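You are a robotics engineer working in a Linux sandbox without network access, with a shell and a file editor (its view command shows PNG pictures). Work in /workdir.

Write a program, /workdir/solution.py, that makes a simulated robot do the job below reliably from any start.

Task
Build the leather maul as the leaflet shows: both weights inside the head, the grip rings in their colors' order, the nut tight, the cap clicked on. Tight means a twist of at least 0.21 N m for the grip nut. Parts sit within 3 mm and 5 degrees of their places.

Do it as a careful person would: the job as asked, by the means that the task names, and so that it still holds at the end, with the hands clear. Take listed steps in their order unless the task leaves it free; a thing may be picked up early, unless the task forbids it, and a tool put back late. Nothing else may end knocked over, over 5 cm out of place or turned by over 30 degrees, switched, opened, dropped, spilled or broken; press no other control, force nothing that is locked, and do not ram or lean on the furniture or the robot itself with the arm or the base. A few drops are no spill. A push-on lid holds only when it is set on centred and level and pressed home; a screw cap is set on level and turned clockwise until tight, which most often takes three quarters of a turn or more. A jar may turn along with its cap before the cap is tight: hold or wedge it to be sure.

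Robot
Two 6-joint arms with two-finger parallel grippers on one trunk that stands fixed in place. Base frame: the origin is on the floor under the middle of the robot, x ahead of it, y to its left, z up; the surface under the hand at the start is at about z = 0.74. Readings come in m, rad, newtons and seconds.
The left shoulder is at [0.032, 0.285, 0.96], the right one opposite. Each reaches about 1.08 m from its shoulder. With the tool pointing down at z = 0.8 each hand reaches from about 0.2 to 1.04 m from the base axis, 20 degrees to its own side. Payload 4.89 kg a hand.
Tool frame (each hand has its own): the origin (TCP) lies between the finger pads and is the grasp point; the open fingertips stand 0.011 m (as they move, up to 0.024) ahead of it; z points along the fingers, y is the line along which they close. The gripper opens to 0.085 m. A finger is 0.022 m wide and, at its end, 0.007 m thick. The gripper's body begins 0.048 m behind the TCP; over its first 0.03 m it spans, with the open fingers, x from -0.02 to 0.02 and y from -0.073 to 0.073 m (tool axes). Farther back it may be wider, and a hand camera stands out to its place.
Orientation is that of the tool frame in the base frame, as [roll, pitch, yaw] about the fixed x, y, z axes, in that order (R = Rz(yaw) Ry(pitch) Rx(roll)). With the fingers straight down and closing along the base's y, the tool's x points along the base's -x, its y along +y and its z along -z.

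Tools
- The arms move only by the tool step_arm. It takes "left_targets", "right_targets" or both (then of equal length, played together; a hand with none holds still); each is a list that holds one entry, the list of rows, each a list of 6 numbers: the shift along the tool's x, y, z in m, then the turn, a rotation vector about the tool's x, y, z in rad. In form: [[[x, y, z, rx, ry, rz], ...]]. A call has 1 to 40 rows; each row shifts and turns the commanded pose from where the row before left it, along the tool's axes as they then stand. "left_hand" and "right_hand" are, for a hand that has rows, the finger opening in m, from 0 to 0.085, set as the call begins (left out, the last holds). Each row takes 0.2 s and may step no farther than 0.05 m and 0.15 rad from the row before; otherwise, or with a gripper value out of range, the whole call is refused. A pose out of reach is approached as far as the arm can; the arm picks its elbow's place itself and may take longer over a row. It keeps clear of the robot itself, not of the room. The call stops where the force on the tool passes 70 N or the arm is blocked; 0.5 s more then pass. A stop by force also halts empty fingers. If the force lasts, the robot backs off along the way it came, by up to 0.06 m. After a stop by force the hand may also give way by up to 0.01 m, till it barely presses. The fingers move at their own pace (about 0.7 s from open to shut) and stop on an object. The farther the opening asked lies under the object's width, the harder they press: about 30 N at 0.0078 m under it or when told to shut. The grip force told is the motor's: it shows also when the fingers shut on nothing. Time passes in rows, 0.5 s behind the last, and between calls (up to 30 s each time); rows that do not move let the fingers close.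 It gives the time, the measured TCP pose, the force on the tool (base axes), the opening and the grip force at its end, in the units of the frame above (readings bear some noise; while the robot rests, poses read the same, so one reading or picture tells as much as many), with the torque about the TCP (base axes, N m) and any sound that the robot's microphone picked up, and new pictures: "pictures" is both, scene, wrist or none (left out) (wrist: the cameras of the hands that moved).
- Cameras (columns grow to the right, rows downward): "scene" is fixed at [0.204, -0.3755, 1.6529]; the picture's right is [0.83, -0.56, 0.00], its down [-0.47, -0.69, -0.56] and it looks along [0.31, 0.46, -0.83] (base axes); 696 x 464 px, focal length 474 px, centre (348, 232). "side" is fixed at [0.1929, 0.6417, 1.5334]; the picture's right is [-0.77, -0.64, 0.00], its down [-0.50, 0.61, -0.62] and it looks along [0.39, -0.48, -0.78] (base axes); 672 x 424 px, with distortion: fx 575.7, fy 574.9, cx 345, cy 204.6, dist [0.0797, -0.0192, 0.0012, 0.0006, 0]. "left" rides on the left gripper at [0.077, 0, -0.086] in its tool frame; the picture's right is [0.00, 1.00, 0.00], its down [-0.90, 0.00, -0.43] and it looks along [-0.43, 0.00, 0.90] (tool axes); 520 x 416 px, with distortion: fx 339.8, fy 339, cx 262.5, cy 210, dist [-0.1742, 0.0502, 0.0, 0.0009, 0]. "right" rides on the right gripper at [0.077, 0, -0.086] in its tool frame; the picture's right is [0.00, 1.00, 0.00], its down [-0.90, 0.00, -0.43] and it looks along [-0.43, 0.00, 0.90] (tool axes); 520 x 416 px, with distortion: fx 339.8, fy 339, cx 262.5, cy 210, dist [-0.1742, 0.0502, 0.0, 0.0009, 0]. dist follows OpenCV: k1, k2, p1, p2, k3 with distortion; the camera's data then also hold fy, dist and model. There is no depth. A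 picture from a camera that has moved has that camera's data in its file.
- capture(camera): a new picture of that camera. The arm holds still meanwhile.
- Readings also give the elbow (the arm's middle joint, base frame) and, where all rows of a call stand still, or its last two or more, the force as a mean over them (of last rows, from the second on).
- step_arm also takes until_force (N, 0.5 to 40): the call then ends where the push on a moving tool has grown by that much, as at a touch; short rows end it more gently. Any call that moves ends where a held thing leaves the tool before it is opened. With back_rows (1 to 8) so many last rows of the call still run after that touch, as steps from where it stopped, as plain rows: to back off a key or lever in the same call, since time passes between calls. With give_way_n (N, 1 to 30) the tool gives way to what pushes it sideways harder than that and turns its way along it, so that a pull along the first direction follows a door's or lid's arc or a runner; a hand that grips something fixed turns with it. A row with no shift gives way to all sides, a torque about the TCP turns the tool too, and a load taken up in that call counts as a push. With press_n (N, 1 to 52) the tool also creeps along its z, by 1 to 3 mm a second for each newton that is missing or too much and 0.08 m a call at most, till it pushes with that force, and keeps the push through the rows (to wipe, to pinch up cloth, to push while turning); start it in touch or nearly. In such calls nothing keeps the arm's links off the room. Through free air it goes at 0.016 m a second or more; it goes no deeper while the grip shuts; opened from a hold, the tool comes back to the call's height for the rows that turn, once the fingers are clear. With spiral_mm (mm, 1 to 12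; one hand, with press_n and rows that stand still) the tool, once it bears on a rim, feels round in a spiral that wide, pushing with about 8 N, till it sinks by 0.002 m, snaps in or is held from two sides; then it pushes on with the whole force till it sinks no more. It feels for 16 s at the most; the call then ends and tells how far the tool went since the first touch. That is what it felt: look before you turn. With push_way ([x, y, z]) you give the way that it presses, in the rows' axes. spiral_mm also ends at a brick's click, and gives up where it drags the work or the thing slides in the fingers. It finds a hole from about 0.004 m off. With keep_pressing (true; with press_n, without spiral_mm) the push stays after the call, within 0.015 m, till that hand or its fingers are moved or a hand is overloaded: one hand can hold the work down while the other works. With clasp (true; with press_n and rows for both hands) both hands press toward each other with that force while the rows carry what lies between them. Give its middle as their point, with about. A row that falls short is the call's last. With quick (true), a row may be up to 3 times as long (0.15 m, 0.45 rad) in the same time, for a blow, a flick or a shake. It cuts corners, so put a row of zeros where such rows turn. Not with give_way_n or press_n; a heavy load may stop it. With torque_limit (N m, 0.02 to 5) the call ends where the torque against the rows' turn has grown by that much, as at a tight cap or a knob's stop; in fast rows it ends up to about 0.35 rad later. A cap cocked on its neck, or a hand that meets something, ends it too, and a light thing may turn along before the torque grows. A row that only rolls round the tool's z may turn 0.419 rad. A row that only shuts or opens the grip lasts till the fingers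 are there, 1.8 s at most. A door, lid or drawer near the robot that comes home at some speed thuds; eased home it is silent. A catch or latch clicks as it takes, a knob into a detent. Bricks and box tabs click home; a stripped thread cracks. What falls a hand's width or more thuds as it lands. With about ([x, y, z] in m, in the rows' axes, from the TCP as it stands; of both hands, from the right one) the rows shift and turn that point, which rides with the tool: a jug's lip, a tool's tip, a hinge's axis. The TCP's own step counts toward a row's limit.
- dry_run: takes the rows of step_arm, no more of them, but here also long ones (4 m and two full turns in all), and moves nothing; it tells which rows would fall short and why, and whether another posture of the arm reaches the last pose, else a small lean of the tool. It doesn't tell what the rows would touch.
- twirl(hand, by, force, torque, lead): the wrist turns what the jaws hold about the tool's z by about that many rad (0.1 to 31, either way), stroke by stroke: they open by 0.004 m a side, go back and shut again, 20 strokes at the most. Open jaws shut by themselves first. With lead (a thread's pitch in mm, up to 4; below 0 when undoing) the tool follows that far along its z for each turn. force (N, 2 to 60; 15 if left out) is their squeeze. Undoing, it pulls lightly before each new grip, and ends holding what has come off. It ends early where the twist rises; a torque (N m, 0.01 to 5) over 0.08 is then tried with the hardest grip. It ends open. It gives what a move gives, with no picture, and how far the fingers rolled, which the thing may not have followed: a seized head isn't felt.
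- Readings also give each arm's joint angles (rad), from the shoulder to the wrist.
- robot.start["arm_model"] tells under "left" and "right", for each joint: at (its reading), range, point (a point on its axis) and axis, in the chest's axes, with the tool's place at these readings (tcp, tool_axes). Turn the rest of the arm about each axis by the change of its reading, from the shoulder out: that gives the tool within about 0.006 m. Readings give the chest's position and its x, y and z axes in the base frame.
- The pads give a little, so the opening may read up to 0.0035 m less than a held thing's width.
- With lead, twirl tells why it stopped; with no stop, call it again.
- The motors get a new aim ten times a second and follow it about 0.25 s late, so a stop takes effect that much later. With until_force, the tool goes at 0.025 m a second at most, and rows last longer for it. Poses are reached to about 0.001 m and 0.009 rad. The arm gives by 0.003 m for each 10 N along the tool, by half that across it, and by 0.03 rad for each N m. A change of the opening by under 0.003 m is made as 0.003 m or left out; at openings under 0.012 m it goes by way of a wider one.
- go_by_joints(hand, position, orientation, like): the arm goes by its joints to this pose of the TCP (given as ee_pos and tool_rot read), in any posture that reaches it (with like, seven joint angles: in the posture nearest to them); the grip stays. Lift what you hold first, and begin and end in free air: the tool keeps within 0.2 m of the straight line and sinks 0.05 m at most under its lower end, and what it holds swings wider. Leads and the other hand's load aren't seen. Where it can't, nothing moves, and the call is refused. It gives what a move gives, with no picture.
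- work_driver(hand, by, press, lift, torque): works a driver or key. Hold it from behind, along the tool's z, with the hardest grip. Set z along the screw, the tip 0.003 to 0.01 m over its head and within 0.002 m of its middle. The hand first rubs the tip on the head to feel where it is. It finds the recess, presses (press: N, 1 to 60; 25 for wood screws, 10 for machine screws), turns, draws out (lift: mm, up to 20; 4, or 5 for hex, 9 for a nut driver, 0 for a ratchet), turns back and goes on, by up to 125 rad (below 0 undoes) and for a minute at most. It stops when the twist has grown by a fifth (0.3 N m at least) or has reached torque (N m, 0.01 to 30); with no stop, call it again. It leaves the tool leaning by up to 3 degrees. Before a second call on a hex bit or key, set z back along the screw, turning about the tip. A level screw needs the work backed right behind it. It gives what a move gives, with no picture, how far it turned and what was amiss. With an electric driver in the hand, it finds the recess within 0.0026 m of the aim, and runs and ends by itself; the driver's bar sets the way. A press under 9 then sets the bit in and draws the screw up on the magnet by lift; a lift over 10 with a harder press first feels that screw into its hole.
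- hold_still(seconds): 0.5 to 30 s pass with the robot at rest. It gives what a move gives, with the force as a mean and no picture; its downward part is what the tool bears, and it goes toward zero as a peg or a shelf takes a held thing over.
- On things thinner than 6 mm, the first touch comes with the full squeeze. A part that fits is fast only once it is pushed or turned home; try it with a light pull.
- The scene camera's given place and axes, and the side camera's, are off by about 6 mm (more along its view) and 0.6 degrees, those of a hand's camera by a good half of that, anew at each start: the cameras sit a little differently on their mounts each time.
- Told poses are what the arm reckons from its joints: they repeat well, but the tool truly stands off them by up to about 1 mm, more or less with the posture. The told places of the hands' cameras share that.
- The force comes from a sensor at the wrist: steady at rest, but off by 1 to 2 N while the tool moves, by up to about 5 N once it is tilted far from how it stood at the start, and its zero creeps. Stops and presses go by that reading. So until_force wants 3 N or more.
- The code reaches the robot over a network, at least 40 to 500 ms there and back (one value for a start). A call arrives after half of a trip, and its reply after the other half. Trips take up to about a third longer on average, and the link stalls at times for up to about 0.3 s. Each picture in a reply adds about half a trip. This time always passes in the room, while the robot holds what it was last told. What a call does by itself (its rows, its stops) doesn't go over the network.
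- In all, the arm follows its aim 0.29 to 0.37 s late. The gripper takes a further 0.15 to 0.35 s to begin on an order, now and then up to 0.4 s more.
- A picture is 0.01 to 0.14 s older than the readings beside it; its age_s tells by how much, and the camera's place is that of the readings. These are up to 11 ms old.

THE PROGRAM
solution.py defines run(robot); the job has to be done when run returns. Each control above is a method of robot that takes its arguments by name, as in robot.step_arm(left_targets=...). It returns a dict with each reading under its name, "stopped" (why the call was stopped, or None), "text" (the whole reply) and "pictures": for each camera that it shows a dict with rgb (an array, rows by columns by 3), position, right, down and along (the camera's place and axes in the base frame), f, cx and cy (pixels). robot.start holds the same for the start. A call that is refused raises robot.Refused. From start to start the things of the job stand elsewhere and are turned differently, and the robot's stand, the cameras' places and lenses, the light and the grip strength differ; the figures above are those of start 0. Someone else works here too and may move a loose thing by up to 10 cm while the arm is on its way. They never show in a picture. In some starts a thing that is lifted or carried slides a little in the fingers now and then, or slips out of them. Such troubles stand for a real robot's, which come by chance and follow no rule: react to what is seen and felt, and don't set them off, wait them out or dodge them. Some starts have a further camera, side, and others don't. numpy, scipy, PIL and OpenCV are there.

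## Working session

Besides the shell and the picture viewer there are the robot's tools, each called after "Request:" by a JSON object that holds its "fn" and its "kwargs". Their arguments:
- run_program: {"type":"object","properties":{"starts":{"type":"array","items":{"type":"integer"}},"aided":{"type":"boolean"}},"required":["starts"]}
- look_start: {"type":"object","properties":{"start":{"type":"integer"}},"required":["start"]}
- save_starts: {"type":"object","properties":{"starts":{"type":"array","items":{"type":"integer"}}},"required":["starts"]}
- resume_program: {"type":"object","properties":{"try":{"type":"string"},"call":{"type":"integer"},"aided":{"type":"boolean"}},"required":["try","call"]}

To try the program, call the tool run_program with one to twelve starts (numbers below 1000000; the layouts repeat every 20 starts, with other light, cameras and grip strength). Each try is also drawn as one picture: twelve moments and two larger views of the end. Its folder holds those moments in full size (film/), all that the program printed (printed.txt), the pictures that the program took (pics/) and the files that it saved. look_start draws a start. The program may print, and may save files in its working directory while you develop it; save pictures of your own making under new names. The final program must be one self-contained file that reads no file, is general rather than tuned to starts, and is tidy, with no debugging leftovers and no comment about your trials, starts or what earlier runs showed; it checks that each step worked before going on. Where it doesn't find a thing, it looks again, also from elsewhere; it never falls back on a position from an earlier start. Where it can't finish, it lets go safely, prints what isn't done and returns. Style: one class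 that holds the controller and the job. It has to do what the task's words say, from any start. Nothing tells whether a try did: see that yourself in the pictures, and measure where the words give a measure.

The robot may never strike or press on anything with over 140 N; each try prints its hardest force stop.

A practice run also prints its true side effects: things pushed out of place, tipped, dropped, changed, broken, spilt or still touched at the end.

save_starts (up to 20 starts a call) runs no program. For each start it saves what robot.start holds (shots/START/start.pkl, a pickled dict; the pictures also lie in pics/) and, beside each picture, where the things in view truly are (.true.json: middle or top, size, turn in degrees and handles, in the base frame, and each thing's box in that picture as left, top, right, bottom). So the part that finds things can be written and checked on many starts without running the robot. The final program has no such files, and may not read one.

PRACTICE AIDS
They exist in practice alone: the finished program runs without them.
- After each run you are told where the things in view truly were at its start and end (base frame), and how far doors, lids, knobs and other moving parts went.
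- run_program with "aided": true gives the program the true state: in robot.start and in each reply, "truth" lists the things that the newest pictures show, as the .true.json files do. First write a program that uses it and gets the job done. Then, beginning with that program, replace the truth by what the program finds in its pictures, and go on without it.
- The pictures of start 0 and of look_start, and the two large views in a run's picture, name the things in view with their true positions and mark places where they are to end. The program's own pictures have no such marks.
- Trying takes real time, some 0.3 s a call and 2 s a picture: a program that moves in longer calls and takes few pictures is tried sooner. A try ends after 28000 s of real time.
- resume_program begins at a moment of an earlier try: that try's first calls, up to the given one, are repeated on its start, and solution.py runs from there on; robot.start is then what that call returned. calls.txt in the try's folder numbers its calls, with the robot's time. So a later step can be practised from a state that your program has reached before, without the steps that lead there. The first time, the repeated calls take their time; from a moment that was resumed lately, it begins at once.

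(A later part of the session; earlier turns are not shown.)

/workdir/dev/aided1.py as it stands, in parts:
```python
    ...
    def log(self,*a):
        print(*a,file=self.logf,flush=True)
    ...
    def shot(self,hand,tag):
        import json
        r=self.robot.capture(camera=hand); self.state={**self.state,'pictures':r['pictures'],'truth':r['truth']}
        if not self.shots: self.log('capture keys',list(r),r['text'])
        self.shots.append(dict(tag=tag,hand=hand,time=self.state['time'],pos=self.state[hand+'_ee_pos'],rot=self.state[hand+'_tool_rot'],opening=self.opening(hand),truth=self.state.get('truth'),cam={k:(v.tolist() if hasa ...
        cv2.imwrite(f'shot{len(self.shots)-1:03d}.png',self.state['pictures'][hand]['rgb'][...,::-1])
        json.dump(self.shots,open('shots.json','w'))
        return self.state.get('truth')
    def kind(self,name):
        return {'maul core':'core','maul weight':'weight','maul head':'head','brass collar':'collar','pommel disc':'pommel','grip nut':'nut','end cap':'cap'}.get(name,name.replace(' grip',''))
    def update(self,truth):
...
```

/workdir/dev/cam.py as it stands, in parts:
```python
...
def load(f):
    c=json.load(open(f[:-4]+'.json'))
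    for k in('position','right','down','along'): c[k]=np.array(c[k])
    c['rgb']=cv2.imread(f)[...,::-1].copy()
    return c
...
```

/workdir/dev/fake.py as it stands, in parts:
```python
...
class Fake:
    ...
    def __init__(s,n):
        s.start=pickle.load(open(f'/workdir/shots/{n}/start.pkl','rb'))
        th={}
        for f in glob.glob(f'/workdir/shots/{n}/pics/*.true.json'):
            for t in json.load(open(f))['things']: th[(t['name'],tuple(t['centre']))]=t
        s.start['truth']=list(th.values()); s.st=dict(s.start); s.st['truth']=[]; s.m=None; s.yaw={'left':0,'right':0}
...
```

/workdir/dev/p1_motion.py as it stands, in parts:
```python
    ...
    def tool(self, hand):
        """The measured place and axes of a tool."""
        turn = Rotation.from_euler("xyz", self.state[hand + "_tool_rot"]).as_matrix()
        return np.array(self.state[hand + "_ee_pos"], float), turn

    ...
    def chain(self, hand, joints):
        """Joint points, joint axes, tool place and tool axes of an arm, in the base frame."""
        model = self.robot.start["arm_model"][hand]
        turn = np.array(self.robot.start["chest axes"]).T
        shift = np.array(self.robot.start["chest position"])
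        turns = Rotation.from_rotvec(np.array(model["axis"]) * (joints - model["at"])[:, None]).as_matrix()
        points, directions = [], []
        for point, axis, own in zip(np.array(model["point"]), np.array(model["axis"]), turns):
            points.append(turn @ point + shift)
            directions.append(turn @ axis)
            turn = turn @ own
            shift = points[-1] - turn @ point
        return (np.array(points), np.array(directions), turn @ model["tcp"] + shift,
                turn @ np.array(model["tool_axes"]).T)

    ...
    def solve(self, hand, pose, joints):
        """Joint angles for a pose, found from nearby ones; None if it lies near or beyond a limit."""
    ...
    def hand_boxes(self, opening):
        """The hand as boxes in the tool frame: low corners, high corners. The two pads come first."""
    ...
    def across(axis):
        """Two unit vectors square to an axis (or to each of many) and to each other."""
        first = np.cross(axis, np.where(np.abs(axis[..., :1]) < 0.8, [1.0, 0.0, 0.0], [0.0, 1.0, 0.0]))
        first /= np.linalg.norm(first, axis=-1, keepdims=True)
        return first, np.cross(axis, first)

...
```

View /workdir/tmp/a.png

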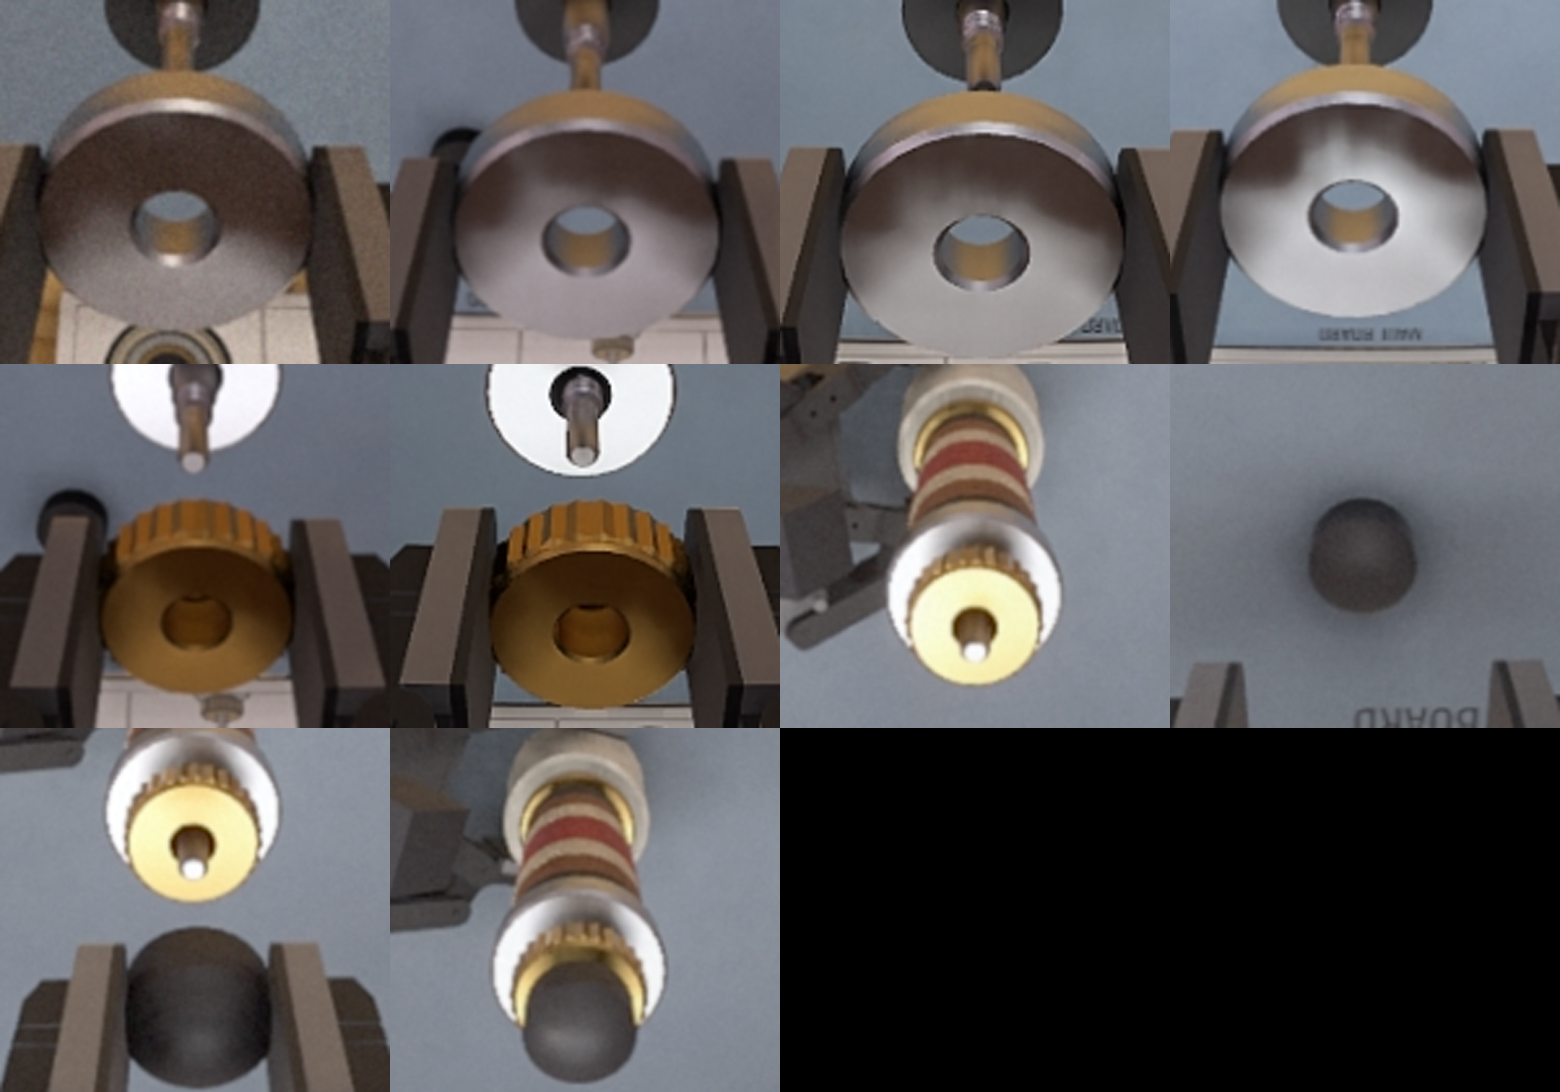

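```bash
cd /workdir; cat > dev/p0_head.py <<'E'
"""Builds the leather maul: weights, head, collar, grip rings, pommel disc, nut and cap."""

from types import SimpleNamespace

import cv2
import numpy as np
from scipy import ndimage
from scipy.optimize import least_squares
from scipy.spatial.distance import cdist
from scipy.spatial.transform import Rotation

UP = np.array([0.0, 0.0, 1.0])
HANDS = ("left", "right")
SIDE = {"left": 1.0, "right": -1.0}

ORDER = ("weight", "weight", "head", "collar",
         "black ring", "brown ring", "cream ring", "red ring",
         "red ring", "cream ring", "brown ring", "black ring",
         "pommel", "nut", "cap")

# The section of each kind of part as (radius, height) in mm, from its underside round to its top.
RING = ((5.5, 0), (17, 0), (17, 13.33), (5.5, 13.33))
SECTIONS = {
    "core": ((0, 0), (28, 0), (28, 7.2), (27.2, 8), (5, 8), (5, 190), (4, 192), (4, 201), (3, 202),
             (3, 221), (2.2, 222), (0, 222)),
    "weight": ((5.8, 0), (14.2, 0), (15, 0.8), (15, 19.2), (14.2, 20), (5.8, 20)),
    "head": ((16, 0), (25, 0), (26.5, 1.5), (27.5, 58), (25.5, 60), (5.5, 60)),
    "collar": ((5.8, 0), (19.2, 0), (20, 0.8), (20, 9.2), (19.2, 10), (5.8, 10)),
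    "black ring": RING,
    "brown ring": RING,
    "cream ring": RING,
    "red ring": RING,
    "pommel": ((5.8, 0), (19, 0), (19.5, 0.5), (19.5, 8.5), (18, 10), (5.8, 10)),
    "nut": ((4.8, 0), (12.5, 0), (13.8, 1.5), (13.8, 13.5), (12.5, 15), (4.8, 15)),
    "cap": ((3, 0), (10.5, 0), (11, 0.5), (11, 10), (9.5, 13), (6, 15.2), (0, 16)),
}
RADIUS = {kind: max(r for r, _ in section) / 1000 for kind, section in SECTIONS.items()}
HEIGHT = {kind: max(h for _, h in section) / 1000 for kind, section in SECTIONS.items()}
FOOT_HEIGHT = 0.008
ROD_RADIUS = 0.005

TABLE_HEIGHT = 0.74
BOARD_THICKNESS = 0.012
LEAFLET_LEAN = np.radians(25)
WALL_BEHIND = 0.18

MAX_OPENING = 0.085
MIN_GAP = 0.006
CAMERA_IN_TOOL = np.array([0.077, 0.0, -0.086])
BOX_CORNERS = np.array(list(np.ndindex(2, 2, 2)), bool)
HAND_BALLS = np.array([[0, 0, 0, 0.04], [0, 0.035, -0.055, 0.045], [0, -0.035, -0.055, 0.045],
                       [0, 0, -0.1, 0.06], [0.083, 0, -0.098, 0.025]])


class Trouble(Exception):
    """A step did not work; the text says which."""


class MaulBuilder:
    """The controller and the job.

    A hand's pose is (x, y, z, yaw, lean). The fingers always close level; lean is 0 with the
    fingers straight down and grows as the hand tips over with its camera going up.
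    A part has a kind, a base (the middle of its underside) and an axis.
    """

E
cat > dev/p2_vision.py <<'E'

    # -------------------------------------------------------------- pictures

    def view_of(self, picture, hand=None, opening=MAX_OPENING):
        """A picture with its camera's data and the maps that matching needs."""
        image = cv2.GaussianBlur(np.asarray(picture["rgb"], np.float32), (0, 0), 0.7)
        logs = np.log(image + 25.0)
        du, dv = (cv2.Sobel(logs, cv2.CV_32F, *order, scale=0.125) for order in ((1, 0), (0, 1)))
        uu, vv, uv = (np.sum(a * b, axis=2) for a, b in ((du, du), (dv, dv), (du, dv)))
        around = cv2.GaussianBlur(uu + vv, (0, 0), 2.0)
        floor = 0.3 * around + 4 * np.median(around) + 0.0004
        view = SimpleNamespace(
            hand=hand, image=image, place=np.array(picture["position"], float),
            axes=np.array([picture["right"], picture["down"], picture["along"]], float).T,
            focus=np.array([picture["f"], picture.get("fy", picture["f"])]),
            centre=np.array([picture["cx"], picture["cy"]]), dist=np.array(picture.get("dist", np.zeros(5))),
            edges=np.dstack([uu - vv, 2 * uv]) / (uu + vv + floor)[..., None],
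            free=np.ones(image.shape[:2], np.uint8))
        if hand is not None:
            self.mask_fingers(view, opening)
        view.edges *= view.free[..., None]
        return view

    def mask_fingers(self, view, opening):
        """Marks the pixels that the hand's own fingers hide."""
        place, axes = self.tool(view.hand)
        low, high = (corner[:6] for corner in self.hand_boxes(opening))
        share = np.array(list(np.ndindex(4, 4, 4))) / 3
        for a, b in zip(low, high):
            pixels = self.project(view, (a + share * (b - a)) @ axes.T + place)
            cv2.fillConvexPoly(view.free, cv2.convexHull(np.clip(pixels, -2000, 2000).astype(np.int32)), 0)
        margin = 5 if view.hand in self.mount else 25
        view.free = cv2.erode(view.free, np.ones((margin, margin), np.uint8))

    def camera(self, view):
        """A view's place and axes, set right by what is known of the camera's mount."""
        if view.hand not in self.mount:
            return view.place, view.axes
        shift, turn = self.mount[view.hand]
        return view.place + view.axes @ shift, view.axes @ turn

    def project(self, view, points):
        """The pixels at which points show."""
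        place, axes = self.camera(view)
        local = (points - place) @ axes
        flat = np.clip(local[..., :2] / np.maximum(local[..., 2:], 0.01), -2.0, 2.0)
        k1, k2, p1, p2, k3 = view.dist
        square = np.sum(flat * flat, axis=-1, keepdims=True)
        bent = flat * (1 + square * (k1 + square * (k2 + square * k3)) + 2 * flat @ [[p2], [p1]])
        return (bent + square * [p2, p1]) * view.focus + view.centre

    def unproject(self, view, pixels, z):
        """The points at a height that show at pixels."""
        lens = np.array([[view.focus[0], 0, view.centre[0]], [0, view.focus[1], view.centre[1]], [0, 0, 1]])
        flat = cv2.undistortPoints(np.array(pixels, float).reshape(-1, 1, 2), lens, view.dist)[:, 0]
        place, axes = self.camera(view)
        rays = np.c_[flat, np.ones(len(flat))] @ axes.T
        return place + rays * ((z - place[2]) / np.minimum(rays[:, 2], -1e-3))[:, None]

    @staticmethod
    def sample(image, pixels):
        """An image's values at pixels; zero outside it."""
        flat = pixels.reshape(-1, 2).astype(np.float32)
        maps = np.resize(flat, (len(flat) // 256 + 1, 256, 2))
        values = cv2.remap(image, maps, None, cv2.INTER_LINEAR, borderMode=cv2.BORDER_CONSTANT)
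        return values.reshape(-1, *image.shape[2:])[:len(flat)].reshape(*pixels.shape[:-1], *image.shape[2:])

    # -------------------------------------------------------------- outlines

    @staticmethod
    def part(kind, base, axis=UP):
        return SimpleNamespace(kind=kind, base=np.array(base, float), axis=np.array(axis, float))

    @staticmethod
    def middle(part):
        """The middle of a part; for the core, of its foot."""
        return part.base + part.axis * (FOOT_HEIGHT if part.kind == "core" else HEIGHT[part.kind]) / 2

    def contour(self, eye, part, spacing):
        """Points, tangents and weights along a part's rims and flanks as seen from a place."""
        section = np.array(SECTIONS[part.kind]) / 1000
        steps = np.diff(section, axis=0)
        normals = steps[:, ::-1] * [1, -1]
        offset = eye - part.base
        height = offset @ part.axis
        toward = offset - height * part.axis
        distance = max(np.linalg.norm(toward), 1e-9)
        u = toward / distance if distance > 1e-6 else self.across(part.axis)[0]
        v = np.cross(part.axis, u)
        rows = []
        for i, (r, h) in enumerate(section):
            count = int(2 * np.pi * r / spacing) + 6
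            angles = (np.arange(count) + 0.5) * 2 * np.pi / count
            faces = normals[max(i - 1, 0):i + 1]
            facing = np.outer(distance * np.cos(angles) - r, faces[:, 0]) + (height - h) * faces[:, 1] > 0
            weight = np.where(facing.all(axis=1), CREASES[part.kind].get(i, 0.0), facing.any(axis=1) * 1.0)
            rows.append(np.c_[np.full(count, r), np.full(count, h), angles, np.zeros((count, 2)), weight])
        for (r, h), step, normal in zip(section, steps, normals):
            cosine = (r * normal[0] - (height - h) * normal[1]) / (distance * normal[0] + 1e-12)
            count = int(np.linalg.norm(step) / spacing)
            if abs(cosine) < 0.98 and count:
                places = (r, h) + np.outer((np.arange(count) + 0.5) / count, step)
                rows += [np.c_[places, np.tile([side * np.arccos(cosine), *step, 1.0], (count, 1))]
                         for side in (-1, 1)]
        rows = np.vstack(rows)
        r, h, angle, dr, dh, weight = rows[rows[:, 5] > 0].T[..., None]
        outward = np.cos(angle) * u + np.sin(angle) * v
        tangents = np.where(dh == 0, np.cos(angle) * v - np.sin(angle) * u, dr * outward + dh * part.axis)
        tangents /= np.linalg.norm(tangents, axis=1, keepdims=True)
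        return part.base + r * outward + h * part.axis, tangents, weight[:, 0]

    @staticmethod
    def hidden(eye, points, part, margin):
        """Which points lie behind a part, taken thicker by a margin, as seen from a place."""
        along = (points - part.base) @ part.axis
        rise = (eye - points) @ part.axis + 1e-12
        start = points - part.base - np.outer(along, part.axis)
        run = eye - points - np.outer(rise, part.axis)
        nearest = -np.sum(start * run, axis=1) / (np.sum(run * run, axis=1) + 1e-12)
        solids = [(RADIUS[part.kind], 0.0, HEIGHT[part.kind])]
        if part.kind == "core":
            solids = [(RADIUS["core"], 0.0, FOOT_HEIGHT), (ROD_RADIUS, FOOT_HEIGHT, 0.19)]
        behind = np.zeros(len(points), bool)
        for radius, low, high in solids:
            ends = (np.array([[low - margin], [high + margin]]) - along) / rise
            first, last = np.maximum(ends.min(axis=0), 0.0), np.minimum(ends.max(axis=0), 1.0)
            closest = start + run * np.clip(nearest, first, last)[:, None]
            behind |= (first < last) & (np.linalg.norm(closest, axis=1) < radius + margin)
        return behind

    def outline(self, view, parts, others=()):
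        """The edges of parts that a view can show: points, pixels, normals, weights and the share in sight."""
        eye = self.camera(view)[0]
        pieces, whole = [], 0.0
        for part in parts:
            spacing = 2.0 * np.linalg.norm(eye - self.middle(part)) / view.focus[0]
            points, tangents, weights = self.contour(eye, part, spacing)
            keep = np.ones(len(points), bool)
            for body in parts:
                if body is not part or part.kind == "core":
                    keep &= ~self.hidden(eye, points, body, -0.0006)
            whole += weights[keep].sum()
            for body in others:
                keep &= ~self.hidden(eye, points, body, 0.001)
            pieces.append(np.c_[points, tangents, weights][keep])
        pieces = np.vstack(pieces)
        pixels = self.project(view, pieces[:, :3])
        keep = self.sample(view.free, pixels + 3) * self.sample(view.free, pixels - 3) > 0
        pieces, pixels = pieces[keep], pixels[keep]
        normals = (self.project(view, pieces[:, :3] + 1e-4 * pieces[:, 3:6]) - pixels)[:, ::-1] * [1, -1]
        normals /= np.linalg.norm(normals, axis=1, keepdims=True) + 1e-12
        return SimpleNamespace(points=pieces[:, :3], pixels=pixels, normals=normals, weights=pieces[:, 6],
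                               share=pieces[:, 6].sum() / max(whole, 1e-9))

    def agreement(self, view, outline, pixels):
        """How well edges run along an outline laid at pixels (one set or many), from 0 to about 0.8."""
        nu, nv = outline.normals.T
        wanted = np.c_[nu * nu - nv * nv, 2 * nu * nv] * outline.weights[:, None]
        return np.einsum("...ij,ij->...", self.sample(view.edges, pixels), wanted) / (outline.weights.sum() + 1e-9)

    def edge_offsets(self, view, outline, span):
        """How far along its normal the picture's edge lies from each point of an outline, and how clear it is."""
        offsets = np.arange(-span - 1, span + 1.01, 0.5)
        pixels = outline.pixels[:, None] + offsets[:, None] * outline.normals[:, None]
        colours = self.sample(view.image, pixels)
        slopes = np.linalg.norm(colours[:, 2:] - colours[:, :-2], axis=2)
        left, mid, right = slopes[:, :-2], slopes[:, 1:-1], slopes[:, 2:]
        peaks = (mid >= left) & (mid > right)
        best = np.argmax(peaks * mid * np.exp(-(offsets[2:-2] / span) ** 2), axis=1)
        left, mid, right, found = (np.take_along_axis(a, best[:, None], 1)[:, 0] for a in (left, mid, right, peaks))
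        fine = 0.25 * (left - right) / np.minimum(left - 2 * mid + right, -1e-6)
        clear = mid ** 2 / (mid ** 2 + (3.0 + 0.03 * colours.mean(axis=(1, 2))) ** 2)
        return offsets[2:-2][best] + fine * found, found * clear

    def moved(self, parts, twist, pivot):
        """Parts shifted and turned about a pivot by a twist (shift, rotation vector)."""
        turn = Rotation.from_rotvec(twist[3:]).as_matrix()
        return [self.part(p.kind, pivot + twist[:3] + turn @ (p.base - pivot), turn @ p.axis) for p in parts]

    def refine(self, views, parts, freedoms, others=(), spans=(3, 2, 1.5, 1.5)):
        """Parts moved as one onto the edges in views; freedoms are the twists that they may be off by."""
        pivot, freedoms = self.middle(parts[0]), np.array(freedoms, float)
        amounts, now = np.zeros(len(freedoms)), parts
        for span in spans:
            normal, push = np.eye(len(freedoms)), -amounts
            for view in views:
                outline = self.outline(view, now, others)
                if len(outline.points) < 8:
                    continue
                offsets, clear = self.edge_offsets(view, outline, span)
                motions = freedoms[:, None, :3] + np.cross(freedoms[:, None, 3:], outline.points - pivot)
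                slides = (self.project(view, outline.points + 0.01 * motions) - outline.pixels) / 0.01
                rates = np.sum(slides * outline.normals, axis=2)
                weights = outline.weights * clear / (1 + (2.5 * offsets / span) ** 2)
                normal, push = normal + (rates * weights) @ rates.T, push + rates @ (weights * offsets)
            amounts = amounts + np.linalg.solve(normal, push)
            now = self.moved(parts, amounts @ freedoms, pivot)
        return now

    def slide(self, view, parts, shifts, others=()):
        """Parts shifted by the one of many shifts that lays them best on a view's edges."""
        outline = self.outline(view, parts, others)
        scores = self.agreement(view, outline, self.project(view, outline.points + shifts[:, None]))
        return self.moved(parts, np.r_[shifts[np.argmax(scores)], 0, 0, 0], np.zeros(3))

    @staticmethod
    def grid(first, second, span, step):
        """Shifts within a span in the plane of two directions."""
        steps = np.arange(-span, span + step / 2, step)
        return (steps[:, None, None] * first + steps[:, None] * second).reshape(-1, 3)
E
python3 - <<'E'
s=open('/workdir/dev/p0_head.py').read()
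s=s.replace('''RADIUS = {''','''# How plainly a corner of a section shows where both its sides face the camera, by its index.
CREASES = {
    "core": {3: 0.5, 10: 0.5},
    "weight": {0: 1.0, 1: 0.5, 4: 0.5, 5: 1.0},
    "head": {0: 1.0, 1: 0.3, 4: 0.3, 5: 1.0},
    "collar": {0: 1.0, 1: 0.4, 4: 0.4, 5: 1.0},
    "black ring": {0: 0.4, 1: 0.1, 2: 0.1, 3: 0.4},
    "brown ring": {0: 1.0, 1: 0.4, 2: 0.4, 3: 1.0},
    "cream ring": {0: 1.0, 1: 0.4, 2: 0.4, 3: 1.0},
    "red ring": {0: 1.0, 1: 0.4, 2: 0.4, 3: 1.0},
    "pommel": {0: 1.0, 1: 0.5, 4: 0.5, 5: 1.0},
    "nut": {0: 1.0, 1: 0.5, 4: 0.5, 5: 1.0},
    "cap": {0: 0.4},
}
RADIUS = {''',1)
open('/workdir/dev/p0_head.py','w').write(s)
E
cat > dev/off.py <<'E'
"""offline harness: saved pictures -> views"""
import json,glob,os,sys,types,numpy as np,cv2
from scipy.spatial.transform import Rotation as Rot
np.set_printoptions(precision=2,suppress=True,linewidth=170)
def module(parts=None):
    fs=parts or sorted(glob.glob('/workdir/dev/p[0-9]_*.py'))
    src=''.join(open(f).read() for f in fs)
    open('/workdir/tmp/built.py','w').write(src)
    M=types.ModuleType('built'); exec(compile(src,'/workdir/tmp/built.py','exec'),M.__dict__); return M
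S=module()
def kind(name):
    return {'maul core':'core','maul weight':'weight','maul head':'head','brass collar':'collar','pommel disc':'pommel','grip nut':'nut','end cap':'cap'}.get(name,name.replace(' grip',''))
def builder():
    m=S.MaulBuilder.__new__(S.MaulBuilder); m.mount={}; m.state={}; m.bias={h:[np.zeros(3)] for h in S.HANDS}; m.parts=[]; m.core=None; m.stack=[]
    m.board=types.SimpleNamespace(top=0.752); return m
CAM=np.array([[0,1,0],[-np.cos(np.radians(25.4)),0,-np.sin(np.radians(25.4))],[-np.sin(np.radians(25.4)),0,np.cos(np.radians(25.4))]]).T
def shots(run):
    if os.path.exists(run+'/shots.json'):
        sh=json.load(open(run+'/shots.json'))
        for i,x in enumerate(sh): x['file']=f'{run}/shot{i:03d}.png'; x['i']=i
        return sh
    out=[]
    n=int(run.split('start')[-1])%20; th={}
    for f in glob.glob(f'/workdir/shots/{n}/pics/*.true.json'):
        for t in json.load(open(f))['things']: th[(t['name'],tuple(t['centre']))]=t
    for i,f in enumerate(sorted(glob.glob(run+'/pics/*.png'))):
        if '/000_' in f: continue
        c=json.load(open(f[:-4]+'.json')); A=np.array([c['right'],c['down'],c['along']]).T@CAM.T
        out.append(dict(tag='survey',hand=f[:-4].split('_')[-1],cam=c,file=f,i=i,opening=0.085,rot=list(Rot.from_matrix(A).as_euler('xyz')),truth=list(th.values()),n=0))
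    return out
def view(m,x):
    A=Rot.from_euler('xyz',x['rot']).as_matrix(); h=x['hand']
    m.state[h+'_tool_rot']=x['rot']; m.state[h+'_ee_pos']=np.array(x['cam']['position'])-A@[0.077,0,-0.086]
    v=m.view_of({**x['cam'],'rgb':cv2.imread(x['file'])[...,::-1]},h,x['opening']); v.shot=x; v.tool=m.tool(h); return v
def truth(m,x):
    out=[]
    for t in x['truth']:
        k=kind(t['name'])
        if k in S.HEIGHT:
            p=m.part(k,np.array(t['centre'])-[0,0,S.HEIGHT[k]/2]); p.tilt=t['tilt']
            if abs(p.base[2]-0.752)<0.0012: p.base[2]=0.752
            out.append(p)
    return out
def draw(m,v,groups,scale=3,crop=None,others=(),gamma=0.7):
    im=(255*(np.clip(cv2.imread(v.shot['file']) if hasattr(v,'shot') else v.image[...,::-1],0,255)/255.)**gamma).astype(np.uint8)
    im=cv2.resize(im,None,fx=scale,fy=scale,interpolation=cv2.INTER_CUBIC)
    im[cv2.resize(v.free,None,fx=scale,fy=scale,interpolation=0)==0,0]=140
    for g in groups:
        o=m.outline(v,g,others)
        for p,w in zip(o.pixels,o.weights):
            cv2.circle(im,tuple(int(a) for a in np.round((p+0.5)*scale-0.5)),0 if scale<4 else 1,(0,255,0) if w>0.9 else (255,255,0),-1)
    if crop: im=im[crop[1]*scale:crop[3]*scale,crop[0]*scale:crop[2]*scale]
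    return im
E
cat > tmp/cal.py <<'E'
import sys,pickle; sys.path.insert(0,'/workdir/dev')
from off import *
from scipy.optimize import least_squares
XY=[[0.005,0,0,0,0,0],[0,0.005,0,0,0,0]]
out={}
for run in sorted(glob.glob('/workdir/runs/010_*')+glob.glob('/workdir/runs/007_*')+glob.glob('/workdir/runs/005_*')):
    m=builder(); sh=shots(run); obs={h:[] for h in S.HANDS}
    for x in sh:
        if not x['tag'].startswith(('survey','near')): continue
        v=view(m,x); T=truth(m,x)
        for p in T:
            if p.base[2]!=0.752 or p.kind=='core' or p.tilt>2: continue
            if m.outline(v,[p],[q for q in T if q is not p]).share<0.95: continue
            q=m.slide(v,[p],m.grid(np.eye(3)[0],np.eye(3)[1],0.012,0.001)); q=m.refine([v],q,XY)
            o=m.outline(v,q); s=m.agreement(v,o,o.pixels)
            top=S.HEIGHT[p.kind]*S.UP
            obs[x['hand']].append((v,p.base+top,m.project(v,q[0].base+top),s,p.kind))
    mount={}
    for h in S.HANDS:
        def res(a):
            m.mount={h:(a[:3],Rot.from_rotvec(a[3:]).as_matrix())}
            return np.concatenate([(m.project(v,P)-px)*np.linalg.norm(P-v.place)/0.34 for v,P,px,s,k in obs[h]])
        r=least_squares(res,np.zeros(6),loss='soft_l1',f_scale=0.5,x_scale=1e-3); e=res(r.x); mount.update(m.mount)
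        print(run[-12:],h,len(obs[h]),r.x[:3]*1000,np.degrees(r.x[3:]),'mad mm',round(np.median(np.abs(e)),2),'max',round(np.abs(e).max(),1),'score',np.percentile([o[3] for o in obs[h]],[0,10,50]))
    out[run]=mount
pickle.dump(out,open('/workdir/tmp/mounts.pkl','wb'))
E
time python3 tmp/cal.py
```

```text
/005_start10 left 16 [ 2.18  0.96 -0.75] [-0.3  -0.14  0.31] mad mm 0.38 max 1.3 score [0.5  0.67 0.73]
/005_start10 right 26 [-1.16  1.5   9.82] [ 0.45 -0.14 -0.01] mad mm 0.2 max 0.8 score [0.68 0.72 0.78]
/005_start14 left 18 [ 2.37 -1.71 -0.18] [ 0.58 -0.18  0.42] mad mm 0.46 max 3.2 score [0.66 0.68 0.76]
/005_start14 right 21 [-0.41 -0.85 -5.03] [-0.09 -0.06  0.2 ] mad mm 0.63 max 1.4 score [0.72 0.75 0.8 ]
s/005_start4 left 18 [5.15 2.82 1.72] [-0.25 -0.41  0.16] mad mm 0.31 max 1.7 score [0.65 0.67 0.75]
s/005_start4 right 17 [-0.62  0.04 -4.72] [-0.04 -0.06 -0.67] mad mm 0.99 max 2.9 score [0.59 0.71 0.76]
s/005_start7 left 21 [-2.74  2.5  -5.41] [0.27 0.19 0.4 ] mad mm 0.45 max 1.7 score [0.64 0.65 0.75]
s/005_start7 right 23 [0.25 0.67 4.33] [-0.21 -0.68  0.29] mad mm 0.81 max 3.2 score [0.74 0.76 0.8 ]
s/007_start1 left 26 [ 0.25 -1.56  3.09] [ 0.28 -0.05  0.54] mad mm 0.7 max 2.7 score [0.41 0.59 0.78]
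s/007_start1 right 34 [-1.98  0.38 -0.38] [-0.11  0.38  0.01] mad mm 0.51 max 3.1 score [0.7  0.74 0.78]
s/010_start0 left 42 [-4.61 -3.84  7.25] [-0.33 -0.07  0.23] mad mm 0.36 max 1.5 score [0.48 0.57 0.75]
s/010_start0 right 25 [3.76 3.77 4.55] [ 0.3   0.11 -0.06] mad mm 0.22 max 0.6 score [0.65 0.71 0.8 ]
/010_start10 left 31 [ 0.65  0.87 -1.27] [-0.31  0.05  0.39] mad mm 0.31 max 1.7 score [0.49 0.64 0.73]
/010_start10 right 40 [-1.64 -0.16  9.43] [ 0.2  -0.11  0.02] mad mm 0.34 max 1.9 score [0.49 0.53 0.75]
/010_start11 left 28 [ 1.98  0.77 -3.39] [-0.21 -0.25 -0.17] mad mm 0.4 max 1.9 score [0.42 0.52 0.69]
/010_start11 right 21 [ 6.22 -3.24  0.13] [-0.37 -0.37 -0.06] mad mm 0.42 max 2.8 score [0.56 0.72 0.78]
/010_start12 left 32 [0.49 1.03 4.52] [-0.45  0.36 -0.  ] mad mm 0.42 max 2.8 score [0.58 0.62 0.72]
/010_start12 right 31 [ 0.59  0.04 -1.53] [-0.02  0.04 -0.04] mad mm 0.5 max 1.7 score [0.63 0.75 0.79]
/010_start13 left 21 [2.51 1.54 2.83] [-0.65 -0.09  0.36] mad mm 0.48 max 2.7 score [0.54 0.61 0.7 ]
/010_start13 right 42 [ 1.42 -3.95 -3.04] [-0.1  -0.03  0.44] mad mm 0.3 max 1.5 score [0.72 0.74 0.79]
/010_start16 left 26 [ 2.17  1.4  -5.19] [0.34 0.35 0.02] mad mm 0.4 max 2.1 score [0.44 0.47 0.7 ]
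/010_start16 right 36 [-0.59 -0.09 -8.66] [-0.16 -0.11 -0.04] mad mm 0.85 max 2.7 score [0.49 0.53 0.75]
s/010_start2 left 28 [2.55 1.79 5.62] [-0.13 -0.05 -0.43] mad mm 0.3 max 1.9 score [0.49 0.57 0.71]
s/010_start2 right 30 [-1.    0.22  0.09] [-0.15  0.06 -0.24] mad mm 0.31 max 1.0 score [0.72 0.78 0.81]
s/010_start3 left 33 [-0.62 -1.89  1.8 ] [-0.4 -0.2  0.1] mad mm 0.28 max 1.7 score [0.44 0.64 0.75]
s/010_start3 right 32 [-3.83 -1.81  0.  ] [-0.    0.09  0.02] mad mm 0.3 max 1.9 score [0.74 0.78 0.8 ]
s/010_start8 left 37 [-0.5  -0.13  1.71] [-0.22  0.19 -0.01] mad mm 0.39 max 1.4 score [0.53 0.58 0.72]
s/010_start8 right 25 [-0.44 -2.39  1.7 ] [-0.08  0.27  0.03] mad mm 0.12 max 0.6 score [0.68 0.76 0.81]
s/010_start9 left 40 [-2.89  0.35  7.53] [-0.05  0.25 -0.15] mad mm 0.46 max 1.7 score [0.47 0.55 0.7 ]
s/010_start9 right 27 [3.23 2.81 0.13] [-0.11  0.1  -0.  ] mad mm 0.37 max 2.1 score [0.57 0.72 0.77]
real	1m1.231s
user	0m51.899s
sys	0m9.611s
```

```bash
cd /workdir; cat > tmp/cal.py <<'E'
import sys,pickle,os; sys.path.insert(0,'/workdir/dev')
from off import *
from scipy.optimize import least_squares
XY=[[0.005,0,0,0,0,0],[0,0.005,0,0,0,0]]
if not os.path.exists('/workdir/tmp/obs.pkl'):
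  out={}
  for run in sorted(glob.glob('/workdir/runs/010_*')+glob.glob('/workdir/runs/007_*')+glob.glob('/workdir/runs/005_*')):
    m=builder(); sh=shots(run); obs={h:[] for h in S.HANDS}
    for x in sh:
        if not x['tag'].startswith(('survey','near','after')): continue
        v=view(m,x); T=truth(m,x); w=types.SimpleNamespace(**{k:getattr(v,k) for k in('hand','place','axes','focus','centre','dist')},i=x['i'],tag=x['tag'])
        for p in T:
            if p.base[2]!=0.752 or p.kind=='core' or p.tilt>2: continue
            if m.outline(v,[p],[q for q in T if q is not p]).share<0.95: continue
            q=m.slide(v,[p],m.grid(np.eye(3)[0],np.eye(3)[1],0.012,0.001)); q=m.refine([v],q,XY)
            o=m.outline(v,q); s=m.agreement(v,o,o.pixels)
            top=S.HEIGHT[p.kind]*S.UP
            obs[x['hand']].append((w,p.base+top,m.project(v,q[0].base+top),s,p.kind))
    out[run]=obs
  pickle.dump(out,open('/workdir/tmp/obs.pkl','wb'))
out=pickle.load(open('/workdir/tmp/obs.pkl','rb')); m=builder()
for run,obs in out.items():
    for h in S.HANDS:
        O=obs[h]; 
        if len(O)<40: continue
        V={}
        for o in O: V.setdefault(o[0].i,[]).append(o)
        def res(a):
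            m.mount={h:(a[:3],Rot.from_rotvec(a[3:6]).as_matrix())}; a=np.r_[a,np.zeros(12)]; r=[]
            for g in V.values():
                v=types.SimpleNamespace(**vars(g[0][0])); v.focus=v.focus*(1+a[6]); v.centre=v.centre+a[7:9]*340; v.dist=v.dist+[a[9],0,0,0,0]
                P=np.array([o[1] for o in g]); r.append(((m.project(v,P)-[o[2] for o in g])*np.linalg.norm(P-v.place,axis=1)[:,None]/0.34).ravel())
            return np.concatenate(r)
        line=[run[-8:],h,len(O)]
        for n in(6,7,9,10):
            r=least_squares(res,np.zeros(n),loss='soft_l1',f_scale=0.5,x_scale=1e-3); e=res(r.x); line+=['|',round(np.sqrt(np.mean(e**2)),2)]
            if n in(7,10): line+=[r.x[:3]*1000,r.x[6:]*100]
        print(*line)
E
time python3 tmp/cal.py
```

```text
7_start1 right 57 | 1.02 | 1.01 [-2.86  0.37  0.72] [-0.16] | 0.99 | 0.99 [-2.55  0.43  0.66] [-0.23  0.63  0.21  0.19]
0_start0 left 64 | 0.54 | 0.54 [-4.24 -4.05  7.15] [0.18] | 0.52 | 0.51 [-4.68 -4.12  6.42] [ 0.49 -0.96  0.12 -0.38]
_start10 left 52 | 0.47 | 0.46 [ 0.9   0.81 -0.65] [-0.15] | 0.46 | 0.46 [ 0.8   0.75 -0.51] [-0.13 -0.47 -0.16  0.1 ]
_start10 right 44 | 0.55 | 0.54 [-1.87 -0.08  7.64] [0.52] | 0.53 | 0.53 [-1.92 -0.13  7.6 ] [ 0.59 -0.14 -0.21 -0.13]
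_start11 left 40 | 0.57 | 0.56 [ 2.18  0.61 -4.91] [0.41] | 0.54 | 0.54 [ 2.03  0.34 -5.08] [ 0.48 -0.77 -0.55  0.14]
_start12 left 58 | 0.84 | 0.84 [0.67 1.16 3.96] [0.19] | 0.84 | 0.84 [0.58 1.11 3.89] [ 0.15 -0.45 -0.32  0.21]
_start12 right 65 | 0.62 | 0.62 [0.56 0.22 0.47] [-0.21] | 0.61 | 0.61 [0.63 0.2  0.66] [-0.13  0.53  0.2  -0.45]
_start13 right 73 | 0.5 | 0.5 [ 1.53 -3.78 -2.96] [-0.1] | 0.48 | 0.47 [ 1.45 -3.66 -3.25] [ 0.07 -0.2   0.89 -0.21]
_start16 left 47 | 0.61 | 0.61 [ 2.41  1.24 -4.92] [0.03] | 0.57 | 0.56 [ 2.02  0.79 -5.25] [ 0.11 -1.17 -0.73  0.18]
_start16 right 64 | 0.82 | 0.82 [-0.89  0.   -6.93] [-0.28] | 0.76 | 0.76 [-0.62 -0.8  -5.84] [-0.46  0.63 -1.2  -0.28]
0_start2 left 55 | 0.63 | 0.63 [2.91 1.33 5.25] [0.17] | 0.63 | 0.62 [2.8  1.25 5.41] [-0.02 -0.35 -0.44  0.5 ]
0_start2 right 54 | 0.39 | 0.39 [-1.02  0.17 -2.32] [0.55] | 0.38 | 0.38 [-1.26  0.1  -1.59] [ 0.33 -0.45 -0.4   0.14]
0_start3 left 47 | 0.46 | 0.46 [-0.53 -1.88  2.53] [-0.19] | 0.44 | 0.44 [-0.84 -2.04  1.63] [-0.02 -0.8  -0.36  0.27]
0_start3 right 60 | 0.54 | 0.54 [-3.53 -1.89 -0.56] [0.] | 0.5 | 0.5 [-3.87 -1.93 -0.3 ] [-0.09 -0.81 -0.54  0.22]
0_start8 left 57 | 0.62 | 0.59 [-0.16  0.13 -0.29] [0.69] | 0.55 | 0.54 [-0.49 -0.2   0.18] [ 0.82 -0.36 -1.14 -0.49]
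0_start9 left 69 | 0.69 | 0.66 [-2.59  0.76  6.72] [0.55] | 0.64 | 0.64 [-2.9   0.85  6.44] [ 0.66 -0.63  0.14 -0.11]
0_start9 right 44 | 0.85 | 0.84 [ 3.72  2.47 -1.44] [0.44] | 0.74 | 0.74 [3.15 2.34 0.73] [-0.16 -0.83 -1.14  0.13]
real	1m29.451s
user	1m28.424s
sys	0m1.493s
```

```bash
cd /workdir; cat > tmp/cal2.py <<'E'
import sys,pickle,os; sys.path.insert(0,'/workdir/dev')
from off import *
from scipy.optimize import least_squares
out=pickle.load(open('/workdir/tmp/obs.pkl','rb')); m=builder()
for run,h in (('/workdir/runs/007_start1','right'),('/workdir/runs/010_start12','left'),('/workdir/runs/010_start16','right')):
        O=out[run][h]; sh=shots(run)
        V={}
        for o in O: V.setdefault(o[0].i,[]).append(o)
        def res(a,split=False):
            m.mount={h:(a[:3],Rot.from_rotvec(a[3:6]).as_matrix())}; r=[]
            for g in V.values():
                v=g[0][0]; r.append(np.array([m.unproject(v,o[2],o[1][2])[0,:2]-o[1][:2] for o in g])*1000)
            return r if split else np.concatenate(r).ravel()
        r=least_squares(res,np.zeros(6),loss='soft_l1',f_scale=0.5,x_scale=1e-3)
        print(run,h,r.x[:3]*1000)
        for g,e in zip(V.values(),res(r.x,True)):
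            x=sh[g[0][0].i]; print('  ',x['i'],x['tag'][:14].ljust(14),np.array(x['pos']),np.round(x['rot'][2],1),'age',x['cam']['age_s'],len(e),'mean',e.mean(0),'sd',e.std(0))
E
time python3 tmp/cal2.py
```

```text
/workdir/runs/007_start1 right [-2.89  0.35  0.11]
   3 survey         [ 0.68 -0.12  1.05] -1.7 age 0.025 7 mean [-2.27 -1.81] sd [0.34 0.67]
   4 survey         [ 0.66 -0.28  1.05] 3.1 age 0.022 8 mean [ 0.09 -0.25] sd [0.2  0.34]
   5 survey         [ 0.68 -0.3   1.05] 1.7 age 0.026 6 mean [ 1.7 -2.2] sd [0.18 0.22]
   21 near brown rin [ 0.55 -0.36  0.84] 3.1 age 0.042 2 mean [ 0.08 -0.21] sd [0.16 0.21]
   23 after brown ri [0.51 0.05 1.03] -3.1 age 0.05 5 mean [ 0.02 -0.29] sd [0.21 0.21]
   24 near cream rin [ 0.69 -0.36  0.84] 3.1 age 0.051 2 mean [-0.03 -0.65] sd [0.12 0.05]
   26 after cream ri [0.51 0.05 1.03] 3.1 age 0.052 5 mean [-0.08 -0.06] sd [0.21 0.17]
   27 near red ring  [ 0.57 -0.15  0.84] -3.1 age 0.052 3 mean [-0.25 -0.01] sd [0.17 0.1 ]
   29 after red ring [0.51 0.05 1.03] -3.1 age 0.046 4 mean [ 0.05 -0.03] sd [0.12 0.29]
   30 near red ring  [ 0.65 -0.24  0.84] -3.1 age 0.037 2 mean [ 0.27 -0.46] sd [0.13 0.11]
   32 after red ring [0.51 0.05 1.03] 3.1 age 0.031 3 mean [ 0.04 -0.15] sd [0.23 0.15]
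   33 near cream rin [ 0.52 -0.09  0.84] -3.1 age 0.052 1 mean [-0.07 -0.16] sd [0. 0.]
   35 after cream ri [0.51 0.05 1.03] -3.1 age 0.022 2 mean [-0.11  0.13] sd [0.2 0.2]
   36 near brown rin [ 0.75 -0.11  0.84] 3.1 age 0.036 2 mean [0.03 0.65] sd [0.24 0.26]
   38 after brown ri [0.51 0.05 1.03] -3.1 age 0.024 2 mean [ 0.03 -0.27] sd [0.05 0.17]
   39 near black rin [ 0.61 -0.3   0.84] 3.1 age 0.051 1 mean [ 0.04 -0.25] sd [0. 0.]
   41 after black ri [0.51 0.05 1.03] 3.1 age 0.051 2 mean [-0.05 -0.42] sd [0.09 0.37]
/workdir/runs/010_start12 left [0.51 1.16 4.83]
   0 survey         [0.68 0.12 1.05] 1.7 age 0.076 7 mean [-0.1  -0.64] sd [0.36 0.55]
   1 survey         [0.66 0.28 1.05] 3.1 age 0.087 5 mean [-1.12 -0.75] sd [0.36 0.89]
   2 survey         [0.68 0.3  1.05] -1.7 age 0.084 6 mean [-0.39 -1.49] sd [0.78 0.9 ]
   6 near weight    [0.65 0.18 0.84] 1.3 age 0.096 3 mean [ 0.35 -0.53] sd [0.12 0.76]
   8 after weight   [0.71 0.05 1.03] 1.0 age 0.09 5 mean [0.82 0.07] sd [0.42 1.02]
   9 near weight    [0.77 0.17 0.84] 0.3 age 0.085 3 mean [ 0.93 -0.36] sd [0.41 0.04]
   11 after weight   [0.7  0.06 1.03] 0.3 age 0.087 4 mean [ 1.34 -0.48] sd [0.57 0.5 ]
   12 near head      [0.66 0.35 0.86] 1.8 age 0.07 1 mean [-0.03 -1.8 ] sd [0. 0.]
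   14 after head     [0.71 0.05 1.03] 1.0 age 0.081 2 mean [0.79 0.52] sd [0.24 0.42]
   15 near collar    [0.89 0.2  0.84] 2.4 age 0.079 1 mean [-0.59 -0.34] sd [0. 0.]
   18 near collar    [0.89 0.19 0.84] 2.9 age 0.068 2 mean [0.42 0.04] sd [0.04 0.17]
   20 after collar   [0.71 0.06 1.03] 3.1 age 0.092 8 mean [ 0.85 -0.31] sd [0.49 0.32]
   21 near black rin [0.87 0.02 0.84] 1.8 age 0.093 3 mean [ 0.08 -0.24] sd [0.15 0.4 ]
   23 after black ri [0.71 0.06 1.03] 2.6 age 0.073 6 mean [ 0.55 -0.47] sd [0.54 0.42]
   48 near nut       [0.83 0.23 0.84] -3.1 age 0.071 1 mean [-0.24 -0.37] sd [0. 0.]
   50 after nut      [0.71 0.06 1.03] -3.1 age 0.071 1 mean [ 0.66 -0.83] sd [0. 0.]
/workdir/runs/010_start16 right [-0.82 -0.16 -8.12]
   3 survey         [ 0.68 -0.12  1.05] -1.7 age 0.025 8 mean [-1.9  0.6] sd [0.09 0.3 ]
   4 survey         [ 0.66 -0.28  1.05] 3.1 age 0.022 7 mean [-0.36  0.07] sd [0.08 0.15]
   5 survey         [ 0.68 -0.3   1.05] 1.7 age 0.039 7 mean [-0.67 -1.86] sd [0.14 0.18]
   21 near black rin [ 0.76 -0.08  0.84] -3.1 age 0.017 3 mean [ 0.12 -0.58] sd [0.9  0.41]
   23 after black ri [ 0.58 -0.09  1.03] 3.1 age 0.04 6 mean [-0.01 -0.15] sd [0.18 0.23]
   24 near brown rin [ 0.58 -0.41  0.84] 3.1 age 0.018 3 mean [0.24 0.41] sd [1.16 0.55]
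   26 after brown ri [ 0.58 -0.09  1.03] 3.1 age 0.019 6 mean [-0.34  0.09] sd [0.16 0.15]
   27 near cream rin [ 0.76 -0.39  0.84] -3.1 age 0.04 2 mean [0.1  0.34] sd [0.84 0.55]
   29 after cream ri [ 0.58 -0.09  1.03] 3.1 age 0.025 5 mean [-0.09  0.11] sd [0.19 0.27]
   30 near red ring  [ 0.59 -0.19  0.84] 2.6 age 0.022 1 mean [ 0.47 -1.86] sd [0. 0.]
   32 after red ring [ 0.58 -0.09  1.03] 2.9 age 0.038 4 mean [-0.23 -0.26] sd [0.29 0.26]
   33 near red ring  [ 0.74 -0.34  0.84] 2.9 age 0.036 1 mean [1.36 0.03] sd [0. 0.]
   35 after red ring [ 0.58 -0.09  1.03] -3.1 age 0.041 3 mean [-0.32 -0.03] sd [0.1  0.15]
   36 near cream rin [ 0.58 -0.3   0.84] 3.1 age 0.043 1 mean [-0.87  0.21] sd [0. 0.]
   38 after cream ri [ 0.58 -0.09  1.03] -3.1 age 0.02 2 mean [-0.   -0.14] sd [0.   0.04]
   39 near brown rin [ 0.82 -0.07  0.84] -3.1 age 0.018 1 mean [1.2  0.02] sd [0. 0.]
   41 after brown ri [ 0.58 -0.09  1.03] 3.1 age 0.038 1 mean [-0.15  0.29] sd [0. 0.]
   42 near black rin [ 0.59 -0.5   0.84] 3.1 age 0.031 1 mean [-0.93 -1.09] sd [0. 0.]
   44 after black ri [ 0.58 -0.09  1.03] 3.1 age 0.022 1 mean [-0.29 -0.14] sd [0. 0.]
   48 near nut       [ 0.72 -0.17  0.84] 3.1 age 0.024 1 mean [-0.15  0.19] sd [0. 0.]
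real	0m2.399s
user	0m2.368s
sys	0m0.172s
```

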